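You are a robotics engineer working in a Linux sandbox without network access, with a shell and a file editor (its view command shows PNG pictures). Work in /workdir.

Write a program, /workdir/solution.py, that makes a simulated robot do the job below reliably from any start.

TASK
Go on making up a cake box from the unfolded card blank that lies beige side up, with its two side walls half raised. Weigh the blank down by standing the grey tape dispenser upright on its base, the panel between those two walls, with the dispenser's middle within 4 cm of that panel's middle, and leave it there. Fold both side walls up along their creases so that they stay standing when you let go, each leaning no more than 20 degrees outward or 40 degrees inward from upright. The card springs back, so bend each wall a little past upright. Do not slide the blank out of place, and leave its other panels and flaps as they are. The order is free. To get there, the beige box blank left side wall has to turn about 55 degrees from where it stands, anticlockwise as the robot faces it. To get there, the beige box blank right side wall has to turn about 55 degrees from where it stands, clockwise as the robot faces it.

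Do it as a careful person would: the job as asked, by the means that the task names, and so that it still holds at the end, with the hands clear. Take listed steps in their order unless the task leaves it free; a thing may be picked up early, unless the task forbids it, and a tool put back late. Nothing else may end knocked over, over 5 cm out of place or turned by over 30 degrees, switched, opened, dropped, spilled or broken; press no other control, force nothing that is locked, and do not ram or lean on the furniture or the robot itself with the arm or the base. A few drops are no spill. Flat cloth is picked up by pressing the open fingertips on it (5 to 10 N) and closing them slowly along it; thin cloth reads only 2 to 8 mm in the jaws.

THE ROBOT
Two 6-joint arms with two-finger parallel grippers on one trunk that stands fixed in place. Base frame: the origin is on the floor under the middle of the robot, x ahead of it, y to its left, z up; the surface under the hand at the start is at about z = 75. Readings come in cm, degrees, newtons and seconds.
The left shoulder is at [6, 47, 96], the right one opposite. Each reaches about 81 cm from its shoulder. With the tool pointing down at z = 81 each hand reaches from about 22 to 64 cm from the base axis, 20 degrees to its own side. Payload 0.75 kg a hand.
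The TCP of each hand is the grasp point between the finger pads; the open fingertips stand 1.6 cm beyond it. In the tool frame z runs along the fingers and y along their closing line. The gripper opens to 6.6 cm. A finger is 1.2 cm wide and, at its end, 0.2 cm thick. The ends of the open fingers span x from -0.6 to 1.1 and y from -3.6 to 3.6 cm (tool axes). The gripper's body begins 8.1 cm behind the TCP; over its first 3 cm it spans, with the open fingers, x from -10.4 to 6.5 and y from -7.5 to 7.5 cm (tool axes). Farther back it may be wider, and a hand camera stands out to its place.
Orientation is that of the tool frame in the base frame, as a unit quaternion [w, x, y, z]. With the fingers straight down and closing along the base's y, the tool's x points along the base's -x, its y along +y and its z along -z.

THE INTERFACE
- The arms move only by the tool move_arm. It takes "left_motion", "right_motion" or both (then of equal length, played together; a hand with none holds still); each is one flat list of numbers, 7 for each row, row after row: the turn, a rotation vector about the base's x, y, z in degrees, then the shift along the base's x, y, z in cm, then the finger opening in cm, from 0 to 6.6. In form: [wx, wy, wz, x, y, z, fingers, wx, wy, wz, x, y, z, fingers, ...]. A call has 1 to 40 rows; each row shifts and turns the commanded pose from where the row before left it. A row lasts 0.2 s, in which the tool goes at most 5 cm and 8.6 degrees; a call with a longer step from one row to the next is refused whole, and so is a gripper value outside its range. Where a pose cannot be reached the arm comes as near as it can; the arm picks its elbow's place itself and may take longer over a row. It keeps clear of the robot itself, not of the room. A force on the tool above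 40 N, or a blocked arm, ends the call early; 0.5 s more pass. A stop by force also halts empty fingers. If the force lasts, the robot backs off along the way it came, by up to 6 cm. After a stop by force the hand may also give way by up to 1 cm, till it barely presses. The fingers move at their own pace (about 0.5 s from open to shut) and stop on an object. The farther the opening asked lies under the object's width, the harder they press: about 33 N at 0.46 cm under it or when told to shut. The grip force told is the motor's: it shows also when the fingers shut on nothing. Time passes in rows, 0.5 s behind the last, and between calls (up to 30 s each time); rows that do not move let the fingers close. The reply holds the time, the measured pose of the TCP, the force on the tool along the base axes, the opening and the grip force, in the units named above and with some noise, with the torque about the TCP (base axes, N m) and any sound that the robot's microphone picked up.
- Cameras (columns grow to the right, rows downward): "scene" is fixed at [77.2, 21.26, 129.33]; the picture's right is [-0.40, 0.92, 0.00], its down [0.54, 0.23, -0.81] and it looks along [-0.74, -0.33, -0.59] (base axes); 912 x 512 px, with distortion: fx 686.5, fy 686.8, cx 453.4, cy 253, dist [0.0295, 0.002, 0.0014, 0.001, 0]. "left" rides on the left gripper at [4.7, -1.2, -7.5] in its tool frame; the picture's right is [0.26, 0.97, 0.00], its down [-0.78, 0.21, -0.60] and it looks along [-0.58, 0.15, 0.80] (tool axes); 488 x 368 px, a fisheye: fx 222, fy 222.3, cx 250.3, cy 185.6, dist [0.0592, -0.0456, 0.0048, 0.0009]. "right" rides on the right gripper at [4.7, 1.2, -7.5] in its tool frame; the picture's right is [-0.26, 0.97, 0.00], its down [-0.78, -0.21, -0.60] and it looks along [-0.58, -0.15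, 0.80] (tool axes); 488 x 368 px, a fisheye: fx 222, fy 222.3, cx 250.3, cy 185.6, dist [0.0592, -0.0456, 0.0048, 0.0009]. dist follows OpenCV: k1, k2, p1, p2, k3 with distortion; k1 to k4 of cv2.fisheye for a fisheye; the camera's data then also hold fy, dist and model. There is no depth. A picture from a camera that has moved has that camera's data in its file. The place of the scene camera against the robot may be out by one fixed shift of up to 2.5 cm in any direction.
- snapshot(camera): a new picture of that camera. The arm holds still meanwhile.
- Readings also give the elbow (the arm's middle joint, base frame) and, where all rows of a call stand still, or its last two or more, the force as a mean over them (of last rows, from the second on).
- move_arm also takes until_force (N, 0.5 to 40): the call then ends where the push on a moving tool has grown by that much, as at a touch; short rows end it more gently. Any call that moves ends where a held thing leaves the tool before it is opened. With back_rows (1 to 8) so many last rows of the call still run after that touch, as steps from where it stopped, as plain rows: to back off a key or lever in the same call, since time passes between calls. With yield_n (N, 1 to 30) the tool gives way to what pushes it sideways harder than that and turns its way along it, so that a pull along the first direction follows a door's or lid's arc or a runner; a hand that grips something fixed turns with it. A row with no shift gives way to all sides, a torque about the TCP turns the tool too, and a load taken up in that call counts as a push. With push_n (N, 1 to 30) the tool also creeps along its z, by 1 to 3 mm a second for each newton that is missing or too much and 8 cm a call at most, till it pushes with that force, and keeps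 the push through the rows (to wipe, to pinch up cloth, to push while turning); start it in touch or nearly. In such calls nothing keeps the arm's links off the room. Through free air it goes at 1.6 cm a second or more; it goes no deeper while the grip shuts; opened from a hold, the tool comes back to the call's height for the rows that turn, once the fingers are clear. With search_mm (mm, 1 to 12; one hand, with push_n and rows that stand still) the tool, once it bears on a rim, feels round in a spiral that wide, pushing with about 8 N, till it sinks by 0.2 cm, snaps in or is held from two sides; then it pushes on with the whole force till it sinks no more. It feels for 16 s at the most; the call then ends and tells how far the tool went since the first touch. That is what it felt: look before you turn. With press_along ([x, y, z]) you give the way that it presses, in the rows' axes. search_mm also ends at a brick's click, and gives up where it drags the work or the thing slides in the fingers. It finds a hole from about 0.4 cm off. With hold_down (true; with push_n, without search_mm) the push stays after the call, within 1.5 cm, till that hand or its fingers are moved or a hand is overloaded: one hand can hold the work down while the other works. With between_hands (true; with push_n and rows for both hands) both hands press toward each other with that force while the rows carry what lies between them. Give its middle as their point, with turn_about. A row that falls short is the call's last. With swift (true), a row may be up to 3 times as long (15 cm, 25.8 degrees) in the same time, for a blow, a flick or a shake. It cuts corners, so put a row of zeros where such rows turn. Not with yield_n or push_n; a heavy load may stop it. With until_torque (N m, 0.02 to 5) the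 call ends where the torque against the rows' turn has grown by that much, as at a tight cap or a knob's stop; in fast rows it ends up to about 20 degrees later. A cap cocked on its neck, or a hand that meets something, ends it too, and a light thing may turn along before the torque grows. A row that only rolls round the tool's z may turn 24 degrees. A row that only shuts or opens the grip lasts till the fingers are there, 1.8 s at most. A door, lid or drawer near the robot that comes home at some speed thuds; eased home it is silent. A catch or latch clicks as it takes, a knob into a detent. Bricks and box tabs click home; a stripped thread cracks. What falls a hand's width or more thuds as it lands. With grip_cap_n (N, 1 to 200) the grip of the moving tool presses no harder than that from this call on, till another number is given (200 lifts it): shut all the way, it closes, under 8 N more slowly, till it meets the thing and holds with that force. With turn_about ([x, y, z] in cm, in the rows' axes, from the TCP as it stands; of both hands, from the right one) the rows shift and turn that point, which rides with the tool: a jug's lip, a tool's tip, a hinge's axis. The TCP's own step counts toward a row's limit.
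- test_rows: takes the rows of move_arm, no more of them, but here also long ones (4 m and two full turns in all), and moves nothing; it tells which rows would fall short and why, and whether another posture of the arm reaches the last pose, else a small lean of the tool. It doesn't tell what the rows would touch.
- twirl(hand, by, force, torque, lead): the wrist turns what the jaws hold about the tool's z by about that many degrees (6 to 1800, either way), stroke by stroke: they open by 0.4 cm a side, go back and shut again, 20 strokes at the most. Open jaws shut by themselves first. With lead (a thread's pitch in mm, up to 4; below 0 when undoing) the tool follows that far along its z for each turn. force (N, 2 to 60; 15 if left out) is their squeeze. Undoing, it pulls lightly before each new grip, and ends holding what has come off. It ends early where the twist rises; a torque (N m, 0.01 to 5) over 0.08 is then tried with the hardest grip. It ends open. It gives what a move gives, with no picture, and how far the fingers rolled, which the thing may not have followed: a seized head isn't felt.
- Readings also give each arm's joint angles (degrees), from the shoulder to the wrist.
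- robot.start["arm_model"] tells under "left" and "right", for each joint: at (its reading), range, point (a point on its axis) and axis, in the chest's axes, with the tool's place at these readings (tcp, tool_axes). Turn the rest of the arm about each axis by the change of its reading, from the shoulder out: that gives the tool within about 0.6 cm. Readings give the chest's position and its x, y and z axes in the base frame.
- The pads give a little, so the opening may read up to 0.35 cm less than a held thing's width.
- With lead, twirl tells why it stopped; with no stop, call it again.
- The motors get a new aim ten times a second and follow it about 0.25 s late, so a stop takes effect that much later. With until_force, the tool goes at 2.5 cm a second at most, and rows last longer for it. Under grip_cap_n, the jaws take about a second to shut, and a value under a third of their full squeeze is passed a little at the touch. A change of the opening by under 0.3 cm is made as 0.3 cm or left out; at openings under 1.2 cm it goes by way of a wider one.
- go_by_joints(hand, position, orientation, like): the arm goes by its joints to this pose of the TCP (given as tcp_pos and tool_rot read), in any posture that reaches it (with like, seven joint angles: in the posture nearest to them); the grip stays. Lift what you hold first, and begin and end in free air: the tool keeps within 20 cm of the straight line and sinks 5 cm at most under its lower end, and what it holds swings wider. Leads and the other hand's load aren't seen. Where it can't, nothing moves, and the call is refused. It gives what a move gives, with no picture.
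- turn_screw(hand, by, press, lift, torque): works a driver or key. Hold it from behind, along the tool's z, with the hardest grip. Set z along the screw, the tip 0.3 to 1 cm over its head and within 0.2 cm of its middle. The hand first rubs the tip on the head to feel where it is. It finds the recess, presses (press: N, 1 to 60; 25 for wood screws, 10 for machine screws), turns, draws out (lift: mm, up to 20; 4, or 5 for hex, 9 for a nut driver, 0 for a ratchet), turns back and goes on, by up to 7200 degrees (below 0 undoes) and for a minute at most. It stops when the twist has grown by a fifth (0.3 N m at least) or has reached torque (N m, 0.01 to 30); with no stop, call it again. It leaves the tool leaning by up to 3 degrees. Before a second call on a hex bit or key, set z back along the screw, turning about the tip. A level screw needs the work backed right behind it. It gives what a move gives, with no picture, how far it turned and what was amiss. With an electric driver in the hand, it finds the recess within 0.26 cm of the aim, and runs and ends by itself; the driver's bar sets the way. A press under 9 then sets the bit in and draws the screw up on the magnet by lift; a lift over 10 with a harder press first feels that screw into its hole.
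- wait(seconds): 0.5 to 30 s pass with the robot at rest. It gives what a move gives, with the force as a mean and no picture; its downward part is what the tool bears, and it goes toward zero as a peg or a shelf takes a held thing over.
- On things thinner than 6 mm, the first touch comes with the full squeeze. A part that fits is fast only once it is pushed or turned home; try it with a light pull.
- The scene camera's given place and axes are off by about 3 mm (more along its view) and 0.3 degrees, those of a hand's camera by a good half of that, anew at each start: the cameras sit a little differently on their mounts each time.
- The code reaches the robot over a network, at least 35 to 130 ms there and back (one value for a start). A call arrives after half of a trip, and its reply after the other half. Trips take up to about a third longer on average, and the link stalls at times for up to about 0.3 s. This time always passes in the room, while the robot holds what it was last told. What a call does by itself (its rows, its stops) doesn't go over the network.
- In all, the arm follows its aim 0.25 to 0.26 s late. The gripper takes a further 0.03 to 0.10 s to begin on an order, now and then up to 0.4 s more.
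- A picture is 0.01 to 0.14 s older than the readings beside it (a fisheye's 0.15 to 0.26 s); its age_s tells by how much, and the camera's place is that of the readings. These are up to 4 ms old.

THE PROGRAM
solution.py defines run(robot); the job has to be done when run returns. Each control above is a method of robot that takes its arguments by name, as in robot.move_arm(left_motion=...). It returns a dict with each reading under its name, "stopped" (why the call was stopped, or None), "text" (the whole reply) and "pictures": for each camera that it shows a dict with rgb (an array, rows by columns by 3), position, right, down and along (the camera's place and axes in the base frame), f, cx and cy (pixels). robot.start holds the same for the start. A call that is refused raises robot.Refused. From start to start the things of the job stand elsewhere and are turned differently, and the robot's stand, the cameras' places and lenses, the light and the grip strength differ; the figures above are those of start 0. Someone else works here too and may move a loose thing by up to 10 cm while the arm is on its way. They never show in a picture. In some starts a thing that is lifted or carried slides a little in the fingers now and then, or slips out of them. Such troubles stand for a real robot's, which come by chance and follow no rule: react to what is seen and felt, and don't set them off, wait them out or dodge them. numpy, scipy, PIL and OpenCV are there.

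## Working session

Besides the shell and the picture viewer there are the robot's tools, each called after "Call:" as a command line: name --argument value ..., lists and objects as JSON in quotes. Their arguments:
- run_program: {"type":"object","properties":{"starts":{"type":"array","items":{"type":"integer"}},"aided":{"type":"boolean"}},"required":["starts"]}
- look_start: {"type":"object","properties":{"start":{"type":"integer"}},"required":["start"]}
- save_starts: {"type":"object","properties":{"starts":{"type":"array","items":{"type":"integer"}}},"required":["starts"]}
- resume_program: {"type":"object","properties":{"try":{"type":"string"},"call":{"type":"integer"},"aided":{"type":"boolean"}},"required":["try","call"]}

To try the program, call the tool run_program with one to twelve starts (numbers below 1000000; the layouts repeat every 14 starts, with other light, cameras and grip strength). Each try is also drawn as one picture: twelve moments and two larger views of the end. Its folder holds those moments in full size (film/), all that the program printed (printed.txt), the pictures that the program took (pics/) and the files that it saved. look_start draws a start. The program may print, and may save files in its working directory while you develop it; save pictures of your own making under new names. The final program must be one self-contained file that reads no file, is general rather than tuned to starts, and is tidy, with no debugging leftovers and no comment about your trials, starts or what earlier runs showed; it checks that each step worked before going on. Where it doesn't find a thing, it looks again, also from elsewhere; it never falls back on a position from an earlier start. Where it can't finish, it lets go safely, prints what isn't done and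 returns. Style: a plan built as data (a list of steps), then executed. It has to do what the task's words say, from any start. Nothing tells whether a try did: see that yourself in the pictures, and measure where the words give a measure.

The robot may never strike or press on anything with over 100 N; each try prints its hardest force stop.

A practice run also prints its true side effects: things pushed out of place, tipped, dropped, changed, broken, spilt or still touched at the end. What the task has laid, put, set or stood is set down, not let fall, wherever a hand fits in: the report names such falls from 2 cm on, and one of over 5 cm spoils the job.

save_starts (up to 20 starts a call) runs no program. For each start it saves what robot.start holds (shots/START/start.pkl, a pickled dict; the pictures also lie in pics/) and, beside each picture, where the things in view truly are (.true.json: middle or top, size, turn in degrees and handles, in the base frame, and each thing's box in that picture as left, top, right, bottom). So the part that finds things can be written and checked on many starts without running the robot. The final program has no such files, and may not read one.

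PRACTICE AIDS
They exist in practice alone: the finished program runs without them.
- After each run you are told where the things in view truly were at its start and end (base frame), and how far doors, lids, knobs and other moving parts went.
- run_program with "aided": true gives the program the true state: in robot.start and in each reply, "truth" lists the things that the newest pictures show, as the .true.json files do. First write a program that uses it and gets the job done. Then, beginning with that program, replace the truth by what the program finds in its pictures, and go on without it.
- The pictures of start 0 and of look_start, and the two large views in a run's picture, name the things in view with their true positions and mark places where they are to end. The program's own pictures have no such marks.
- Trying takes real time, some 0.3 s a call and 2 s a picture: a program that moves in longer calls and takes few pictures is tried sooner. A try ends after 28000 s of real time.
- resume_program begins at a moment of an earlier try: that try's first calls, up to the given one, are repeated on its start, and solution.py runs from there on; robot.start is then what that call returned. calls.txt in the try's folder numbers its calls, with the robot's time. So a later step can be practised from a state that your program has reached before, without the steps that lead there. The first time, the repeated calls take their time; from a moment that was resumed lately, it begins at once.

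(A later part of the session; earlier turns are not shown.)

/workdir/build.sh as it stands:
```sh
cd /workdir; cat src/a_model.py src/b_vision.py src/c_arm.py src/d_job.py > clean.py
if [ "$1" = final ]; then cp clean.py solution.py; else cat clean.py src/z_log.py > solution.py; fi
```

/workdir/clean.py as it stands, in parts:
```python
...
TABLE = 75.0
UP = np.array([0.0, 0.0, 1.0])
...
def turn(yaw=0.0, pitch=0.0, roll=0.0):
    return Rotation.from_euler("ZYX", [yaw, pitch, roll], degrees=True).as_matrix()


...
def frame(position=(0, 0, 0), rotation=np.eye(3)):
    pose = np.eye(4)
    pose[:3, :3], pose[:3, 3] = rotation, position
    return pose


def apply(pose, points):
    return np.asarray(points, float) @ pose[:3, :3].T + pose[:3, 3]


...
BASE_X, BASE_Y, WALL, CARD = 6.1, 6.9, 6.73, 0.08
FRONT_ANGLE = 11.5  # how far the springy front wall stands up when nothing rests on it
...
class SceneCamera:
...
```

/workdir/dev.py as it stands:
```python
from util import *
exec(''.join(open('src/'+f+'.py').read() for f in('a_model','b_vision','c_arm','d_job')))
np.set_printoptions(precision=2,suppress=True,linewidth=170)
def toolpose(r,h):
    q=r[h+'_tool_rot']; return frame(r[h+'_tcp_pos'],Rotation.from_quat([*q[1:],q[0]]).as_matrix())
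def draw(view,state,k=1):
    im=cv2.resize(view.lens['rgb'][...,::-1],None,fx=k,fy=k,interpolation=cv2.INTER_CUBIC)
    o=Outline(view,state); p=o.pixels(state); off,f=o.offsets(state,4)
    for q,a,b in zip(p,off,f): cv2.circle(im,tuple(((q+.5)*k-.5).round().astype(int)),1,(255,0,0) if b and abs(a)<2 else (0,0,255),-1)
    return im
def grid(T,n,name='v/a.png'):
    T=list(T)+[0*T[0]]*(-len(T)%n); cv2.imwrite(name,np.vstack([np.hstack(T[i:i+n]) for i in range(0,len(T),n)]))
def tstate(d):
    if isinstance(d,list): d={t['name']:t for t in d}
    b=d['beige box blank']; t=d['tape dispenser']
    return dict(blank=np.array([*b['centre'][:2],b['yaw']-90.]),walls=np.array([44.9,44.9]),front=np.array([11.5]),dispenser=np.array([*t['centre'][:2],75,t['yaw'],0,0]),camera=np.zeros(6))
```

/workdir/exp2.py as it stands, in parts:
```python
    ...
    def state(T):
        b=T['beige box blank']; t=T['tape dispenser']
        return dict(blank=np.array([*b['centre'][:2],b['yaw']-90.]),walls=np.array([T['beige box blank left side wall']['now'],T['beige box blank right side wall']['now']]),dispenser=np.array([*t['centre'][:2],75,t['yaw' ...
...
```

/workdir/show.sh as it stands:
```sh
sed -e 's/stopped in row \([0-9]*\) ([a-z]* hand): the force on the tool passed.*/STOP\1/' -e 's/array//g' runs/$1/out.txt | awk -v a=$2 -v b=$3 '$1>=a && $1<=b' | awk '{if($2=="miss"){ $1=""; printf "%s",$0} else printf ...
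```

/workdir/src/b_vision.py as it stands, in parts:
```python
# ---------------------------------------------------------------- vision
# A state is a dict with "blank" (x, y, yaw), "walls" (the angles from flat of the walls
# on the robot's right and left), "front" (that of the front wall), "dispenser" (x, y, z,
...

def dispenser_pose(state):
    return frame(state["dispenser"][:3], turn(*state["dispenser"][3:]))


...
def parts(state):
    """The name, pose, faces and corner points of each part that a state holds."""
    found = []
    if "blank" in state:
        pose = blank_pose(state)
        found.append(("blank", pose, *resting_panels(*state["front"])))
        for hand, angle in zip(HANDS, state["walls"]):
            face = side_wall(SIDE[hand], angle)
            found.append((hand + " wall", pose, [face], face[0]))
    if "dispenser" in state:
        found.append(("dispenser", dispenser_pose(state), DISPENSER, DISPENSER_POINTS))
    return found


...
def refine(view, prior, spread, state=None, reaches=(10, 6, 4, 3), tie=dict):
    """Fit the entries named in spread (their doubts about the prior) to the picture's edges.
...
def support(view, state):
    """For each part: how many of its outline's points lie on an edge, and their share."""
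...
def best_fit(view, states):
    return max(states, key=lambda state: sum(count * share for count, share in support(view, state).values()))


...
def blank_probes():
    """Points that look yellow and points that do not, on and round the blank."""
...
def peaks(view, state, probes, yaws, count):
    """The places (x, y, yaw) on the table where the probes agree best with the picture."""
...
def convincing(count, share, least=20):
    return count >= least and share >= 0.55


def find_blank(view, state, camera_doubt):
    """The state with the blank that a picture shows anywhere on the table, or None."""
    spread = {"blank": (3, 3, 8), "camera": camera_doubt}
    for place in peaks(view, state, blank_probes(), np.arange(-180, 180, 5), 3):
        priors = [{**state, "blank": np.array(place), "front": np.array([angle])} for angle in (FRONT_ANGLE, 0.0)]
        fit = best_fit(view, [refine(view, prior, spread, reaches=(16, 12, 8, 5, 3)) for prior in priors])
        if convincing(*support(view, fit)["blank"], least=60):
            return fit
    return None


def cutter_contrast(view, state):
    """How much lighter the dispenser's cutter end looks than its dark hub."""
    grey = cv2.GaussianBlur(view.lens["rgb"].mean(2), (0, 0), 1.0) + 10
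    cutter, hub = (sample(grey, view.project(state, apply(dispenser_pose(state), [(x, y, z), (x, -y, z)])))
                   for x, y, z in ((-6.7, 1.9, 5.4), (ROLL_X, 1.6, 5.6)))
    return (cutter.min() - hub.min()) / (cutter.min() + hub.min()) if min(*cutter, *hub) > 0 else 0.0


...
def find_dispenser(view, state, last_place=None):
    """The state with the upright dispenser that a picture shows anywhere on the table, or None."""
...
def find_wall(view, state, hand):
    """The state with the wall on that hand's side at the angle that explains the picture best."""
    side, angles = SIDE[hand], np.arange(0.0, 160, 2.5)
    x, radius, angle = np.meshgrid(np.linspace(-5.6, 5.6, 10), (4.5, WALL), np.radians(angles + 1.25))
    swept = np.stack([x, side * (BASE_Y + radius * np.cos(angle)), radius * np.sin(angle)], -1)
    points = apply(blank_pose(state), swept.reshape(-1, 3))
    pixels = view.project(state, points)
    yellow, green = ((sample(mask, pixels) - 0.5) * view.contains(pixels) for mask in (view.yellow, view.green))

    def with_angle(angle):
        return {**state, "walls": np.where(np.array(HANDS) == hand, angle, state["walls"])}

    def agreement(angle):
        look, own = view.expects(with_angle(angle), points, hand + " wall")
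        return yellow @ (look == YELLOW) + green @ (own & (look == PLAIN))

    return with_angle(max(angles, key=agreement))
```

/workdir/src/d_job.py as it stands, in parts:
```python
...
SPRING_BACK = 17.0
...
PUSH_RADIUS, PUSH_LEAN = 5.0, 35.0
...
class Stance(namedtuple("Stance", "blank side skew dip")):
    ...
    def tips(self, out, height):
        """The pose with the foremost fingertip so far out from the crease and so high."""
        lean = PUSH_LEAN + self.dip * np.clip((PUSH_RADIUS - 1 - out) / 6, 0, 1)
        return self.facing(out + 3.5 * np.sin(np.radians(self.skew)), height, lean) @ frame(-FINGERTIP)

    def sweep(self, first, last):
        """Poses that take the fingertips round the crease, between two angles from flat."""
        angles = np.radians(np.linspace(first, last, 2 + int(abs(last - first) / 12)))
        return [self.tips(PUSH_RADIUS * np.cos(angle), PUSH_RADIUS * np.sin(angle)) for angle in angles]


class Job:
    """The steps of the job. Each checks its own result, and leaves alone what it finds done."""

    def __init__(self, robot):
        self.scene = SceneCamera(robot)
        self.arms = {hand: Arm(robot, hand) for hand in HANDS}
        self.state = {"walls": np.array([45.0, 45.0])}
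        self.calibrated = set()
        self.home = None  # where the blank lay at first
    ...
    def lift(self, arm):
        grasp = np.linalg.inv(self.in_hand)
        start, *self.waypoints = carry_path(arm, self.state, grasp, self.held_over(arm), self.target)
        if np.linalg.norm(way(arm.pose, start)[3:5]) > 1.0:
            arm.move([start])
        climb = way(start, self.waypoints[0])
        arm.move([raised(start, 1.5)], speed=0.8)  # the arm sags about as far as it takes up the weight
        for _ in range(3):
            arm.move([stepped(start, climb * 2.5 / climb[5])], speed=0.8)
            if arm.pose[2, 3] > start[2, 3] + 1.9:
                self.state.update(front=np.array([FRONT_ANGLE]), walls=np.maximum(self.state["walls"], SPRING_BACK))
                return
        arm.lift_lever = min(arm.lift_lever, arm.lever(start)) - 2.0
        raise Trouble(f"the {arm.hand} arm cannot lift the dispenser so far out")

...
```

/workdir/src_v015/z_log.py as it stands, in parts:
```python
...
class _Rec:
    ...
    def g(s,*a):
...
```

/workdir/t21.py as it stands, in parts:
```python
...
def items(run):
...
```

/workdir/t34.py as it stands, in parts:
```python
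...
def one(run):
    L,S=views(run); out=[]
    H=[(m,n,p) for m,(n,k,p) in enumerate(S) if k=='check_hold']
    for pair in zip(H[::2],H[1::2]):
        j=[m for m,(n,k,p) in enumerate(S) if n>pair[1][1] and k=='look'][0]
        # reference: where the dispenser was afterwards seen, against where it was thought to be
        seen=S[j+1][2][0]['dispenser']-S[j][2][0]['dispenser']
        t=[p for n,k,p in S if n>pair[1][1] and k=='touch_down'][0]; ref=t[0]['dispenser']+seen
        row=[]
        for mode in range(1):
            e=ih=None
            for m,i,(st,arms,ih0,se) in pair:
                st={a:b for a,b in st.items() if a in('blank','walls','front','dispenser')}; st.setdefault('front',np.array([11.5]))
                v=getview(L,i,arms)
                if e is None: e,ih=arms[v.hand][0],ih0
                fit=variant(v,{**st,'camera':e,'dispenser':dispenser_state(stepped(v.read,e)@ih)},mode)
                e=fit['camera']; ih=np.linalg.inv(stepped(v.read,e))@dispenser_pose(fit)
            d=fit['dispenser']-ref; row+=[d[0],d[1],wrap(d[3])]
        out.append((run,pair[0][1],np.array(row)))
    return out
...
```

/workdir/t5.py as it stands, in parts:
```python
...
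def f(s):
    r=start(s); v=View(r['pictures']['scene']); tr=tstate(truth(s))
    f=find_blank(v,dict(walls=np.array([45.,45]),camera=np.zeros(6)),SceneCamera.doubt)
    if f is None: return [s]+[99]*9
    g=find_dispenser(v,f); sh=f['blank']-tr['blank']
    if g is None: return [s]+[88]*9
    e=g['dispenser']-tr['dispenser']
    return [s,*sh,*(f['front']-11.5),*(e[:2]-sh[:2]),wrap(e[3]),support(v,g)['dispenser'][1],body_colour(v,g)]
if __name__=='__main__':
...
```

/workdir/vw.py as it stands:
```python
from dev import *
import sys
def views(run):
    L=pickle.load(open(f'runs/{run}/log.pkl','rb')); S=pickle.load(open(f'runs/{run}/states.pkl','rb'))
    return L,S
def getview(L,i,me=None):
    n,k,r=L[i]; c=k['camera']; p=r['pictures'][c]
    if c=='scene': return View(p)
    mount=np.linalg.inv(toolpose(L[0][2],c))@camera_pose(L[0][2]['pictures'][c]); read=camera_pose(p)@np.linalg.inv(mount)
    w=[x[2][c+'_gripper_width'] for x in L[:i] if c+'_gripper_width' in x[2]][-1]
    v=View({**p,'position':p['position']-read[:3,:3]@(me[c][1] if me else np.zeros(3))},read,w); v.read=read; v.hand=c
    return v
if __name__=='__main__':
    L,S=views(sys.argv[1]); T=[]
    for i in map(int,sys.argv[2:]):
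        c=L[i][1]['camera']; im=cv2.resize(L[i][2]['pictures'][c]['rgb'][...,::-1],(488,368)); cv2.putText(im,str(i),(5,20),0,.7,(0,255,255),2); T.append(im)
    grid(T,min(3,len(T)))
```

```bash
cd /workdir && cat > t36.py <<'E'
from vw import *
L,S=views(sys.argv[1]); last={}
for i,(n,k,r) in enumerate(L):
    o=[]
    for t in r.get('truth',[]):
        if t['name'] in('beige box blank','tape dispenser','beige box blank left side wall'):
            v=(t['centre'],t.get('yaw'),t.get('tilt')) if 'wall' not in t['name'] else {a:b for a,b in t.items() if a in('angle','now','at','turned_to','value')}
            if last.get(t['name'])!=v: o.append((t['name'].split()[-1],v)); last[t['name']]=v
    if o: print(i,*o)
E
for r in 016_start55 016_start50; do python3 t36.py $r; sh show.sh $r 20 105 | grep -E "pick_up|survey|stopped|touch|wall" | cut -c1-150; done; sh show.sh 016_start55 40 62 | grep -v true | cut -c1-140
```

```text
0 ('dispenser', ([38.2, -19.5, 78.6], 121.0, 0)) ('blank', ([42.7, 9.1, 75.0], 90.0, 0)) ('wall', {'now': 44.9})
20 ('dispenser', ([37.9, -19.8, 79.0], 120.0, 1))
21 ('dispenser', ([38.2, -19.6, 81.0], 120.0, 0))
22 ('dispenser', ([38.4, -19.2, 85.3], 120.0, 1))
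23 ('dispenser', ([40.0, -12.9, 85.7], 138.0, 5))
24 ('dispenser', ([41.6, -6.2, 85.1], 156.0, 8))
25 ('dispenser', ([42.4, -3.4, 85.2], 163.0, 9))
26 ('dispenser', ([41.7, -3.3, 78.7], 168.0, 1)) ('blank', ([43.2, 10.7, 76.0], 84.0, 8)) ('wall', {'now': 8.2})
57 ('blank', ([43.1, 10.6, 76.1], 84.0, 9)) ('wall', {'now': 8.4})
58 ('dispenser', ([41.6, -3.6, 78.8], 167.0, 1)) ('blank', ([43.0, 10.4, 76.1], 84.0, 8)) ('wall', {'now': 8.5})
59 ('dispenser', ([42.4, -2.2, 81.2], 168.0, 1)) ('blank', ([43.0, 10.4, 75.0], 83.0, 0)) ('wall', {'now': 21.3})
60 ('dispenser', ([43.4, 0.1, 87.0], 168.0, 2))
61 ('dispenser', ([43.4, 3.7, 84.1], 178.0, 5))
62 ('dispenser', ([44.3, 7.9, 85.5], -171.0, 11))
64 ('dispenser', ([44.0, 8.8, 81.0], -171.0, 15))
66 ('dispenser', ([44.3, 8.8, 79.3], -172.0, 15)) ('blank', ([43.7, 10.4, 75.0], 84.0, 0)) ('wall', {'now': 21.4})
67 ('blank', ([43.8, 10.5, 75.0], 84.0, 0))
68 ('dispenser', ([44.4, 8.8, 79.3], -172.0, 15)) ('blank', ([43.9, 10.5, 75.0], 84.0, 0))
69 ('dispenser', ([44.4, 8.9, 79.3], -172.0, 15)) ('blank', ([43.9, 10.6, 75.0], 84.0, 0))
70 ('dispenser', ([44.5, 8.9, 79.3], -172.0, 16)) ('blank', ([44.0, 10.7, 75.0], 84.0, 0))
71 ('dispenser', ([44.6, 9.0, 79.3], -172.0, 16))
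72 ('dispenser', ([44.6, 9.1, 79.3], -172.0, 16)) ('blank', ([44.1, 10.8, 75.0], 84.0, 0))
73 ('dispenser', ([44.7, 9.1, 79.3], -172.0, 16)) ('blank', ([44.1, 10.9, 75.0], 84.0, 0))
74 ('dispenser', ([44.7, 9.2, 79.3], -172.0, 15)) ('blank', ([44.2, 10.9, 75.0], 84.0, 0))
75 ('dispenser', ([44.6, 9.8, 78.7], -171.0, 0)) ('blank', ([44.2, 10.5, 75.0], 85.0, 0)) ('wall', {'now': 21.3})
76 ('dispenser', ([44.5, 9.4, 78.7], -170.0, 0)) ('blank', ([44.1, 10.0, 75.0], 86.0, 0)) ('wall', {'now': 21.4})
84 ('dispenser', ([44.7, 10.5, 78.7], -170.0, 0)) ('blank', ([44.3, 11.2, 75.0], 86.0, 0)) ('wall', {'now': 66.9})
85 ('wall', {'now': 99.9})
86 ('wall', {'now': 83.0})
45 survey {'walls': ([45., 45.]), 'dispenser': ([ 41.72, -3.33, 75.02, 167.7 , -0.02, 0.01]), 'blank': ([43.39, 8.56, -2.55]), 'front': ([0.])}
48 wall ('right',) 47.5
48 pick_up right [-0. 33.] -> [ 1.5 -0.4 0.5 -168. 0. -10. ]
74 touch [ 45.24 8.86 76.98 -169.69 1.93 -11.54]
80 wall ('right',) 20.0
80 push_wall ('right', np.float64(20.0), 113.0)
89 wall ('right',) 82.5
92 wall ('left',) 45.0
92 push_wall ('left', np.float64(45.0), 113.0)
101 wall ('left',) 95.0
103 survey {'walls': ([82.5, 95. ]), 'blank': ([44.41, 11.16, -4.4 ]), 'front': ([0.]), 'dispenser': ([ 44.88, 10.4 , 74.98, -170.07, 0.03, -0.03])}
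0 ('dispenser', ([42.4, -21.9, 78.6], 51.0, 0)) ('blank', ([47.3, 4.1, 75.0], 90.0, 0)) ('wall', {'now': 44.9})
18 ('dispenser', ([42.3, -21.9, 78.6], 51.0, 0))
19 ('dispenser', ([41.8, -22.2, 78.8], 52.0, 1))
20 ('dispenser', ([42.6, -21.9, 81.0], 51.0, 0))
21 ('dispenser', ([42.6, -22.0, 85.2], 51.0, 1))
22 ('dispenser', ([44.2, -16.1, 85.8], 40.0, 3))
23 ('dispenser', ([46.0, -10.2, 85.2], 28.0, 6))
24 ('dispenser', ([47.6, -4.2, 85.2], 16.0, 10))
25 ('dispenser', ([47.7, -4.0, 85.2], 16.0, 9))
26 ('dispenser', ([47.5, -3.7, 78.7], 17.0, 0)) ('blank', ([47.6, 5.0, 75.0], 88.0, 0)) ('wall', {'now': 0.0})
39 ('dispenser', ([47.6, -3.7, 78.7], 17.0, 0)) ('blank', ([47.7, 5.0, 75.1], 88.0, 0)) ('wall', {'now': 0.3})
40 ('dispenser', ([47.4, -4.0, 78.9], 16.0, 2)) ('blank', ([47.5, 4.7, 75.0], 88.0, 0)) ('wall', {'now': 3.2})
41 ('dispenser', ([48.5, -2.4, 81.3], 17.0, 0)) ('blank', ([47.4, 4.6, 75.0], 88.0, 0)) ('wall', {'now': 15.8})
42 ('dispenser', ([49.0, -1.8, 81.8], 16.0, 1))
43 ('dispenser', ([48.6, 3.7, 82.3], 10.0, 9))
45 ('dispenser', ([48.6, 3.8, 82.3], 10.0, 9))
46 ('dispenser', ([48.9, 3.5, 80.2], 9.0, 9))
47 ('dispenser', ([48.9, 3.5, 79.8], 10.0, 9))
48 ('dispenser', ([48.9, 3.4, 79.5], 10.0, 8))
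49 ('dispenser', ([48.9, 3.4, 79.2], 10.0, 9))
50 ('dispenser', ([48.9, 3.4, 79.1], 10.0, 9))
51 ('dispenser', ([49.0, 3.5, 79.1], 10.0, 9)) ('blank', ([47.5, 4.7, 75.0], 88.0, 0))
52 ('dispenser', ([48.9, 4.0, 78.7], 10.0, 0)) ('blank', ([47.5, 4.6, 75.0], 89.0, 0)) ('wall', {'now': 15.6})
61 ('dispenser', ([49.1, 5.2, 78.7], 11.0, 0)) ('blank', ([47.8, 5.8, 75.0], 89.0, 0)) ('wall', {'now': 66.5})
62 ('wall', {'now': 96.0})
63 ('wall', {'now': 79.1})
71 ('wall', {'now': 117.3})
72 ('wall', {'now': 100.9})
84 ('dispenser', ([49.1, 5.2, 78.7], 10.0, 0))
28 survey {'walls': ([45., 45.]), 'blank': ([47.66, 4.63, -1.1 ]), 'front': ([0.]), 'dispenser': ([47.65, -3.56, 74.98, 17.92, -0.11, -0.02])}
30 wall ('right',) 5.0
30 pick_up right [180. 33.] -> [ 1.5 -0.4 0.5 12. 0. 10. ]
51 touch [49.08 4.23 75.47 11.12 -0.22 10.01]
57 wall ('right',) 15.0
57 push_wall ('right', np.float64(15.0), np.float64(110.90338053232328))
66 wall ('right',) 77.5
66 push_wall ('right', np.float64(77.5), np.float64(116.90338053232328))
75 wall ('right',) 100.0
78 wall ('left',) 45.0
78 push_wall ('left', np.float64(45.0), 113.0)
87 wall ('left',) 97.5
91 survey {'walls': ([100. , 97.5]), 'blank': ([47.71, 5.13, -0.79]), 'front': ([0.]), 'dispenser': ([49.21, 4.35, 75.01, 10.96, -0.12, -0.04])}

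41 mv r 80.8 [33.07, -5.02, 96.31] F24 -5.6 w 6.59 miss [-0.11 -0.23 0.19 -0.02 -0.12 -0.51] span 53.8
43 mv r 86.0 [27.74, -43.67, 97.83] F13 -0.7 w 6.59 miss [ 0.97 -0.06 -0.26 -0.04 0.11 1.01] span 31.1
44 mv l 89.6 [40.39, 12.18, 96.41] F20 -5.5 w 6.59 miss [ 0.98 0.64 -0.16 0.39 0.07 -0.88] span 53.0
45 survey {'walls': ([45., 45.]), 'dispenser': ([ 41.72, -3.33, 75.02, 167.7 , -0.02, 0.01]), 'blank': ([43.39, 8.56, -2.55]), 'front': ([0.
45 cal ('left',) [-0.01 -0.05 0.31] [-4.69 -0.94 2.36 0.36 0.22 -1.82] [43.39 8.56 -2.55]
45 cal ('right',) [0.08 0.04 0.26] [-0.83 -0.9 0.88 0.22 -0.22 0.18] [43.39 8.56 -2.55]
46 mv l 94.0 [27.72, 43.66, 99.65] F11 1.0 w 6.59 miss [-1.06 -0.74 0.19 0.08 -0.12 0.83] span 32.4
47 mv r 98.6 [42.63, -6.12, 89.52] F11 3.1 w 6.59 miss [-0.2 0.48 0.06 0.12 -0.02 0.2 ] span 50.9
48 look r [-9.29 0.1 4.51 1.14 -0.19 0.85] [(125, 0.91), (0, 0.0), (53, 1.0), (30, 0.35)] rel [-1.83 2.1 15.37] fr [1.26]
48 wall ('right',) 47.5
48 pick_up right [-0. 33.] -> [ 1.5 -0.4 0.5 -168. 0. -10. ]
49 mv r 106.2 [39.43, -3.66, 84.6] F7 4.9 w 6.59 miss [-1.57 -1.21 0.68 -0.32 -0.26 -1.13] span 49.6
50 look r [-6.04 3.85 1.06 1.46 -0.47 0.54] [(15, 0.62), (0, 0.0), (0, 0.0), (39, 0.66)] rel [ 1.34 0.5 10.17] fr [1.26]
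51 mv r 107.7 [39.48, -3.16, 83.3] F18 4.3 w 6.59 miss [-0.12 0.04 -0.15 0.05 -0.02 -0.24] span 49.7
52 look r [-1.57 0.37 1.34 1.27 -0.66 0.12] [(1, 0.03), (0, 0.0), (0, 0.0), (47, 0.89)] rel [1.62 0.36 8.44] fr [1.26]
53 mv r 109.2 [39.71, -2.89, 81.96] F22 2.1 w 6.59 miss [ 0.27 0.38 -0.14 0. -0.06 -0.02] span 51.6
54 look r [-0.95 -1.66 2.34 1.3 -0.67 0.09] [(4, 0.33), (0, 0.0), (0, 0.0), (35, 0.65)] rel [1.46 0.08 7.04] fr [1.26]
55 mv r 111.0 [39.62, -3.0, 79.26] F21 4.4 w 6.59 miss [-0.47 -0.12 0.16 -0.11 -0.19 -0.06] span 52.1
56 mv r 112.4 [39.71, -2.72, 77.61] F17 6.2 w 6.59 miss [ 0.05 -0.05 0.07 -0.02 0.09 0.09] span 52.3
57 mv r 113.9 [39.73, -2.7, 77.61] F24 5.7 w 5.77 
58 mv r 115.7 [39.53, -3.0, 77.78] F15 -14.8 w 5.77 miss [-0.79 0.83 -0.43 -0.2 -0.3 -1.32] span 52.4
59 mv r 117.2 [40.4, -1.64, 80.22] F15 -12.8 w 5.77 miss [-0.1 -0.07 -0.19 0.1 -0.01 0.12] span 53.7
60 mv r 119.0 [41.43, 0.72, 85.93] F25 -7.6 w 5.77 miss [ 1.23 -0.29 0.11 0.12 0.45 1.37] span 56.2
61 mv r 121.1 [41.33, 4.01, 83.12] F27 -2.1 w 5.77 miss [-0.95 0.74 0.1 -0.39 -0.15 -1.67] span 56.3
62 mv r 122.7 [42.33, 7.94, 84.6] F32 -3.2 w 5.77 miss [-0.24 -0.24 -0.18 0.19 -0.11 -0.42] span 57.2
```

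View /workdir/runs/016_start55/film.png

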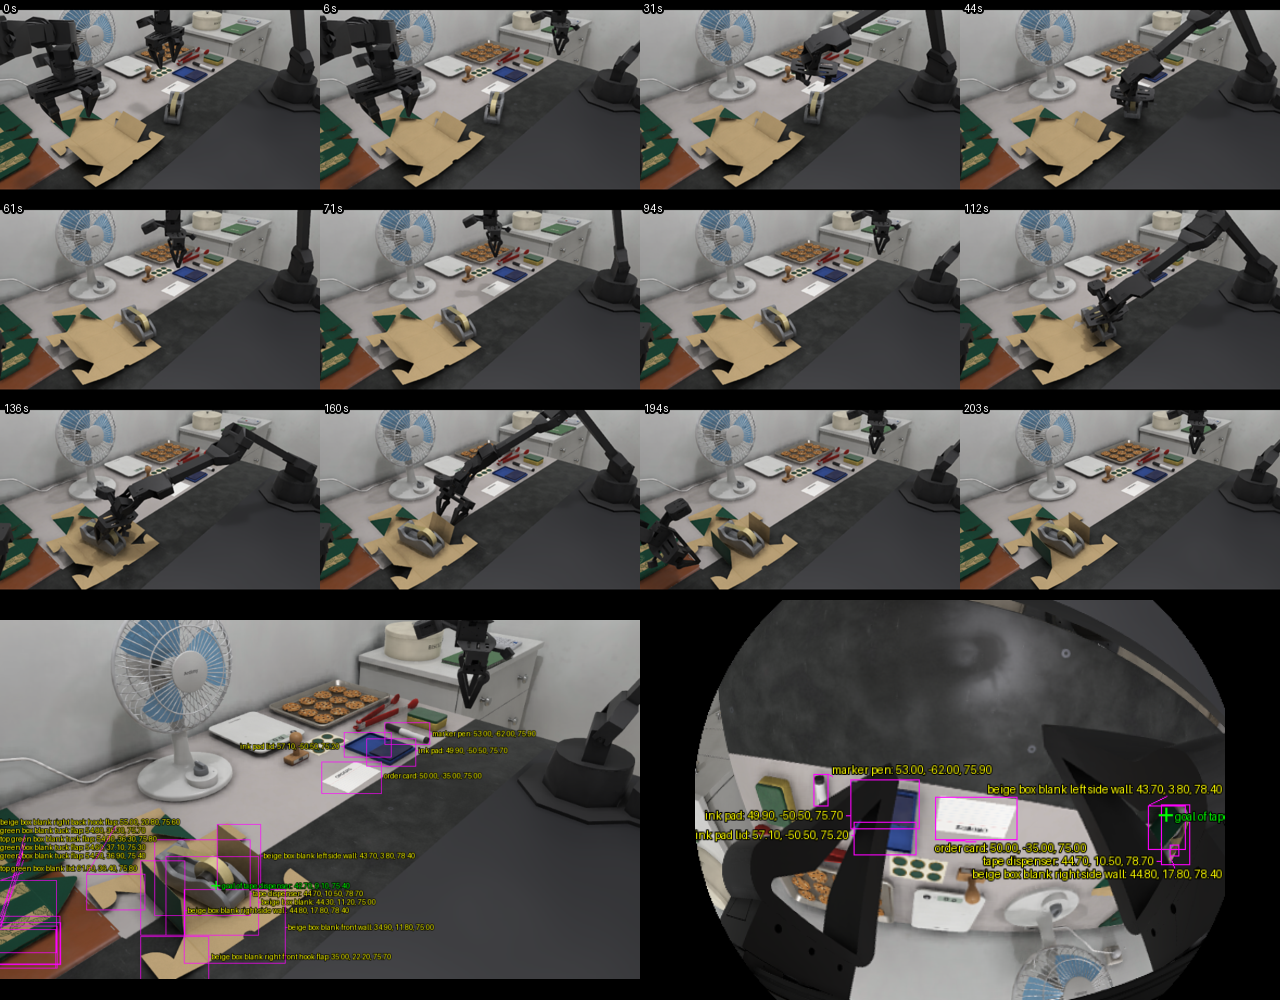

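```bash
cd /workdir && cat > ed.py <<'E'
def sub(s,a,b):
    assert s.count(a)==1,a
    return s.replace(a,b)
def cut(s,a,b,new):
    i=s.index(a); j=s.index(b,i); return s[:i]+new+s[j:]
E
python3 - <<'E'
from ed import *
p='src/b_vision.py'; s=open(p).read()
s=cut(s,'# A state is a dict','def dispenser_pose','''# A state is a dict with "blank" (x, y, yaw), "tip" (how far the blank is tipped up about a side
# crease), "walls" (the angles from flat of the walls on the robot's right and left), "front" (that
# of the front wall), "dispenser" (x, y, z, yaw, pitch, roll) and "camera" (the rotation vector and
# shift that correct its pose).


def blank_pose(state):
    x, y, yaw = state["blank"]
    return frame((x, y, TABLE), turn(yaw))


def tipped_pose(state):
    """The blank's pose while a dispenser that stands on one of its side walls levers it up."""
    rotation = turn(roll=state["tip"][0])
    return blank_pose(state) @ frame(BASE_Y * abs(rotation[2, 1]) * UP, rotation)


''')
s=sub(s,'        pose = blank_pose(state)\n','        pose = tipped_pose(state)\n')
s=sub(s,'points = apply(blank_pose(state), swept','points = apply(tipped_pose(state), swept')
s=cut(s,'    spread = {"blank": (3, 3, 8)','def cutter_contrast','''    spread, reaches = {"blank": (3, 3, 8), "camera": camera_doubt}, (16, 12, 8, 5, 3)
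    for place in peaks(view, state, blank_probes(), np.arange(-180, 180, 5), 3):
        priors = [{**state, "blank": np.array(place), "tip": np.zeros(1), "front": np.array([angle])}
                  for angle in (FRONT_ANGLE, 0.0)]
        fit = best_fit(view, [refine(view, prior, spread, reaches=reaches) for prior in priors])
        tipped = refine(view, priors[0], {**spread, "tip": (5,)}, reaches=(24, 20, *reaches))
        if support(view, tipped)["blank"][1] > support(view, fit)["blank"][1] + 0.15:
            fit = tipped
        if convincing(*support(view, fit)["blank"], least=60):
            return fit
    return None


''')
open(p,'w').write(s)
p='src/d_job.py'; s=open(p).read()
s=sub(s,'''                self.state.update(front=np.array([FRONT_ANGLE]), walls=np.maximum(self.state["walls"], SPRING_BACK))
''','''                self.state.update(tip=np.zeros(1), front=np.array([FRONT_ANGLE]),
                                  walls=np.maximum(self.state["walls"], SPRING_BACK))
''')
s=cut(s,'    def sweep(self','class Job','''    def sweep(self, first, last):
        """Poses that take the fingertips round the crease, between two angles from flat.

        Low down they keep farther out, to lift a wall's edge rather than shove the blank by it.
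        """
        angles = np.linspace(first, last, 2 + int(abs(last - first) / 12))
        radii = PUSH_RADIUS + np.interp(angles, (10, 40), (1.0, 0.0))
        return [self.tips(r * np.cos(angle), r * np.sin(angle)) for r, angle in zip(radii, np.radians(angles))]


''')
open(p,'w').write(s)
s=open('dev.py').read(); s=sub(s,"front=np.array([11.5]),","front=np.array([11.5]),tip=np.zeros(1),"); open('dev.py','w').write(s)
s=open('vw.py').read(); s=sub(s,"    return L,S\n","    for x in S: x[2][0].setdefault('tip',np.zeros(1))\n    return L,S\n"); open('vw.py','w').write(s)
E
sed -i "s/in('blank','walls','front','dispenser')/in('blank','walls','front','dispenser','tip')/" t31.py t34.py
cat > t37.py <<'E'
from vw import *
import time
for run in ('016_start55','016_start50','015_start43'):
    L,S=views(run)
    for i,(n,k,r) in enumerate(L):
        if n=='snapshot' and k['camera']=='scene':
            st,arms,ih,se=[p for m,kk,p in S if m>=i and kk=='survey'][0]; v=getview(L,i); t=time.time()
            f=find_blank(v,dict(walls=st['walls'],camera=se),SceneCamera.doubt); g=f and find_dispenser(v,f)
            print(run,i,f and (f['blank'],f['tip'],f['front'],support(v,f)['blank']),g and g['dispenser'],round(time.time()-t,1))
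E
python3 t37.py; sed -i "s/\*(f\['front'\]-11.5)/*(f['front']-11.5+f['tip'])/" t5.py; python3 t5.py
```

```text
016_start55 1 (array([42.79,  8.11, -0.24]), array([0.]), array([11.5]), (277, np.float64(0.9421768707482994))) [ 38.1  -20.33  75.03 120.34   0.04  -0.04] 2.3
016_start55 28 (array([41.67, 11.41, -6.36]), array([9.22]), array([11.5]), (186, np.float64(0.657243816254417))) [ 40.68  -2.38  74.98 167.14  -0.14  -0.03] 2.4
016_start55 32 (array([41.64, 11.4 , -6.37]), array([9.17]), array([11.5]), (190, np.float64(0.6713780918727915))) [  40.67   -2.36   74.97 -192.75   -0.11   -0.03] 2.3
016_start55 103 (array([44.41, 11.16, -4.4 ]), array([0.]), array([0.]), (296, np.float64(0.9736842105263158))) [  44.88   10.4    74.98 -170.07    0.03   -0.03] 2.2
016_start50 1 (array([48.16,  3.41,  0.37]), array([0.]), array([11.5]), (286, np.float64(0.9761092150170648))) [ 43.38 -22.55  75.    51.75   0.06   0.02] 2.6
016_start50 28 (array([47.66,  4.63, -1.1 ]), array([0.]), array([0.]), (252, np.float64(0.8372093023255814))) [47.65 -3.56 74.98 17.92 -0.11 -0.02] 2.9
016_start50 89 None None 0.9
015_start43 1 (array([36.97, 19.65,  0.1 ]), array([0.]), array([11.5]), (165, np.float64(0.9593023255813954))) [  34.06  -15.36   75.01 -175.01    0.      0.03] 2.9
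015_start43 47 (array([38.19, 17.99,  0.14]), array([0.]), array([11.5]), (165, np.float64(0.9593023255813954))) [30.43 -4.8  75.01 -2.34  0.02 -0.03] 2.9
015_start43 64 (array([37.96, 18.48, -0.23]), array([0.]), array([0.]), (130, np.float64(0.8176100628930818))) None 6.4
015_start43 122 (array([38.38, 17.93, -1.79]), array([0.]), array([11.5]), (182, np.float64(0.9680851063829787))) [40.1  17.82 74.99 -2.    0.14  0.33] 3.2
missed []
[ 0.   -1.68 -1.62 -0.31  0.   -0.21 -0.05 -0.85  0.71  0.  ]
[39.    1.15  1.26  0.34  0.    0.15  0.1   1.    1.    0.03]
[11.54  0.82  0.87  0.15  0.    0.08  0.04  0.36  0.06  0.01]
```

```bash
cd /workdir && cat build.sh && ls && wc -l src/*.py && cat src/a_model.py
```

```text
cd /workdir; cat src/a_model.py src/b_vision.py src/c_arm.py src/d_job.py > clean.py
if [ "$1" = final ]; then cp clean.py solution.py; else cat clean.py src/z_log.py > solution.py; fi
build.sh
bundle.py
calib.pkl
calib2.pkl
clean.py
dev.py
drop_hook.py
ed.py
exp2.py
exp_common.py
fake.py
lag.py
new.pkl
old.pkl
pics
runs
shots
show.sh
solution.py
src
src_v010
src_v013
src_v015
start0
sum.py
t1.py
t10.py
t2.py
t20.py
t21.py
t22.py
t23.py
t24.py
t25.py
t26.py
t27.py
t28.py
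t29.py
t3.py
t30.py
t31.py
t32.py
t33.py
t34.py
t35.py
t36.py
t37.py
t4.py
t5.py
t6.py
t7.py
t8.py
t9.py
util.py
v
vw.py
  180 src/a_model.py
  386 src/b_vision.py
  225 src/c_arm.py
  503 src/d_job.py
   46 src/z_log.py
 1340 total
"""Weigh a cake-box blank down with the tape dispenser and fold up its side walls.

Shape models of the blank and the dispenser are fitted to the yellow edges in the
pictures. A fit to a hand camera's picture also tells where that hand truly is, which
the joint readings give only roughly. Lengths are in cm, angles in degrees.
"""
import functools
import itertools
from collections import Counter, namedtuple

import cv2
import numpy as np
from scipy import ndimage
from scipy.spatial.transform import Rotation

TABLE = 75.0
UP = np.array([0.0, 0.0, 1.0])
HANDS = ("right", "left")
SIDE = {"right": -1, "left": 1}


def turn(yaw=0.0, pitch=0.0, roll=0.0):
    return Rotation.from_euler("ZYX", [yaw, pitch, roll], degrees=True).as_matrix()


def from_rotvec(vector):
    return Rotation.from_rotvec(vector, degrees=True).as_matrix()


def to_rotvec(matrix):
    return Rotation.from_matrix(matrix).as_rotvec(degrees=True)


def frame(position=(0, 0, 0), rotation=np.eye(3)):
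    pose = np.eye(4)
    pose[:3, :3], pose[:3, 3] = rotation, position
    return pose


def apply(pose, points):
    return np.asarray(points, float) @ pose[:3, :3].T + pose[:3, 3]


def unit(vectors):
    return vectors / (np.linalg.norm(vectors, axis=-1, keepdims=True) + 1e-12)


def wrap(angle):
    return (angle + 180.0) % 360.0 - 180.0


# ---------------------------------------------------------------- shapes

PLAIN, YELLOW, HIDDEN = 0, 1, 2


class Mesh:
    """Convex faces, each with the look of its front (anticlockwise) and of its back."""

    def __init__(self, faces):
        self.points = np.vstack([corners for corners, _, _ in faces])
        triangles, looks, edges, first = [], [], [], 0
        for corners, front, back in faces:
            n = len(corners)
            triangles += [(first, first + i, first + i + 1) for i in range(1, n - 1)]
            looks += [(front, back)] * (n - 2)
            edges += [(first + i, first + (i + 1) % n) for i in range(n)]
            first += n
        self.triangles, self.looks, self.edges = map(np.array, (triangles, looks, edges))

    def cast(self, origin, rays):
        """For each ray, the look of the first face that it meets, its distance, and the index of one of its points."""
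        a, b, c = (self.points[self.triangles[:, i]] - origin for i in range(3))
        volume = np.einsum("ij,ij->i", a, np.cross(b, c))
        sign = np.sign(volume)[:, None]
        u, v, w = (rays @ (sign * np.cross(p, q)).T for p, q in ((b, c), (c, a), (a, b)))
        inside = (u >= 0) & (v >= 0) & (w >= 0) & (np.abs(volume) > 1e-9)
        distance = np.where(inside, np.abs(volume) / np.maximum(u + v + w, 1e-12), np.inf)
        hit, nearest = distance.argmin(1), distance.min(1)
        look = self.looks[hit, (volume[hit] > 0).astype(int)]
        met = np.isfinite(nearest)
        return np.where(met, look, PLAIN), nearest, np.where(met, self.triangles[hit, 0], -1)


# The blank's frame: origin under the middle of its base, x toward the lid.
BASE_X, BASE_Y, WALL, CARD = 6.1, 6.9, 6.73, 0.08
FRONT_ANGLE = 11.5  # how far the springy front wall stands up when nothing rests on it
HOOK_ARC = [(3.3 - 3.2 * np.sin(t), WALL - 3.3 * np.cos(t)) for t in np.linspace(0, np.pi / 2, 5)]
HOOK = ([(0.1, 0), (WALL, 0), (WALL, WALL), HOOK_ARC[0]], [(WALL, WALL)] + HOOK_ARC[::-1])
DUST_FLAP = [(0, 0), (12.1, 0), (6.3, 6.15), (5.3, 6.15)]


def panel(pose, outline, side=1):
    corners = apply(pose, [(x, side * y, 0) for x, y in outline])
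    normal = np.cross(corners[1] - corners[0], corners[2] - corners[0])
    return (corners, YELLOW, PLAIN) if normal @ pose[:3, 2] > 0 else (corners, PLAIN, YELLOW)


def rectangle(x0, x1, y0, y1):
    return [(x0, y0), (x1, y0), (x1, y1), (x0, y1)]


@functools.lru_cache
def resting_panels(front_angle):
    """The faces and corner points of all panels but the side walls."""
    back = frame((BASE_X, 0, CARD))
    front = frame((-BASE_X, 0, CARD), turn(180, -front_angle))
    lid = back @ frame((WALL, 0, 0))
    tuck = lid @ frame((11.9, 0, 0), turn(0, -24))
    faces = [panel(frame((0, 0, CARD)), rectangle(-BASE_X, BASE_X, -BASE_Y, BASE_Y)),
             panel(back, rectangle(0, WALL, -7, 7)), panel(front, rectangle(0, WALL, -7, 7)),
             panel(lid, rectangle(0, 11.9, -6.8, 6.8)), panel(tuck, [(0, -6.8), (2.1, -6.4), (2.1, 6.4), (0, 6.8)])]
    for wall, side, angle in ((back, 1, 8.6), (back, -1, 5.6), (front, 1, 6.5), (front, -1, 10.5)):
        hinge = wall @ frame((0, 7 * side, 0), turn(roll=side * angle))
        faces += [panel(hinge, part, side) for part in HOOK]
    for side in (1, -1):
        faces.append(panel(lid @ frame((0, 6.8 * side, 0), turn(roll=side * 163.6)), DUST_FLAP, side))
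    return faces, Mesh(faces).points


def side_wall(side, angle):
    hinge = frame((0, side * BASE_Y, CARD), turn(roll=side * angle))
    return panel(hinge, rectangle(-BASE_X, BASE_X, 0, WALL), side)


def prism(outline, y0, y1, look):
    """A convex outline in x and z, drawn out along y."""
    near, far = (np.array([(x, y, z) for x, z in outline], float) for y in (y0, y1))
    rim = [np.array([near[i - 1], near[i], far[i], far[i - 1]]) for i in range(len(outline))]
    return [(corners, look, look) for corners in [near, far] + rim]


def circle(x, z, radius, n):
    return [(x + radius * np.cos(t), z + radius * np.sin(t)) for t in np.arange(n) * 2 * np.pi / n]


# The dispenser's frame: origin under its middle, x from the cutter toward the roll.
DISPENSER_X, DISPENSER_Y = 7.5, 2.9
CHEEK = [(-7.4, 5.4), (-6.1, 5.5), (-4.3, 3.4), (-1.0, 3.5), (3.3, 5.3), (6.3, 3.6), (7.45, 1.8)]
ROLL_X, ROLL_Z, ROLL_R, TAPE_Y = 2.7, 4.03, 3.25, 0.96
STRIP = [(-6.63, 5.68), (2.4, 7.24)]


def dispenser_faces():
    faces = prism(circle(ROLL_X, ROLL_Z, ROLL_R, 20), -TAPE_Y, TAPE_Y, YELLOW)
    faces += prism(STRIP, -TAPE_Y, TAPE_Y, YELLOW)[2:3]
    faces += prism(rectangle(-7.4, 7.4, 0, 1.6), -2.1, 2.1, PLAIN)
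    faces += prism(rectangle(-7.3, -6.0, 1.6, 5.4), -2.1, 2.1, PLAIN)
    for side in (1, -1):
        faces += prism(circle(ROLL_X, ROLL_Z, 1.6, 8), side * TAPE_Y, side * 2.1, PLAIN)
        for (x0, z0), (x1, z1) in zip(CHEEK, CHEEK[1:]):
            faces += prism([(x0, 0), (x1, 0), (x1, z1), (x0, z0)], side * 2.1, side * DISPENSER_Y, PLAIN)
    return faces


# The outline of an open finger's end as the hand's camera sees it, in the tool's frame.
FINGER_END = np.array([(-0.58, 3.4, -0.8), (-0.25, 3.4, 1.6), (0.75, 3.4, 1.6), (0.8, 3.6, 1.6), (1.38, 4.8, -0.8)])


def finger_faces(opening):
    """Wedges that enclose the fingers, in the tool's frame."""
    faces = []
    for side in (1, -1):
        tip, root = (np.array([(x, side * (opening / 2 + y), z) for x, y in outline])
                     for outline, z in ((rectangle(-0.6, 1.1, -0.2, 0.7), 2.0),
                                        (rectangle(-2.0, 3.3, -0.2, 5.0), -6.0)))
        faces += [(np.array([tip[i - 1], tip[i], root[i], root[i - 1]]), HIDDEN, HIDDEN) for i in range(4)]
    return faces


def placed(pose, faces):
    return [(apply(pose, corners), front, back) for corners, front, back in faces]


DISPENSER = dispenser_faces()
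DISPENSER_POINTS = Mesh(DISPENSER).points
CHEEK_RIMS = np.array([(x, side * DISPENSER_Y, z) for side in (1, -1)
                       for x, z in np.linspace(CHEEK[:-1], CHEEK[1:], 5).reshape(-1, 2)])
```

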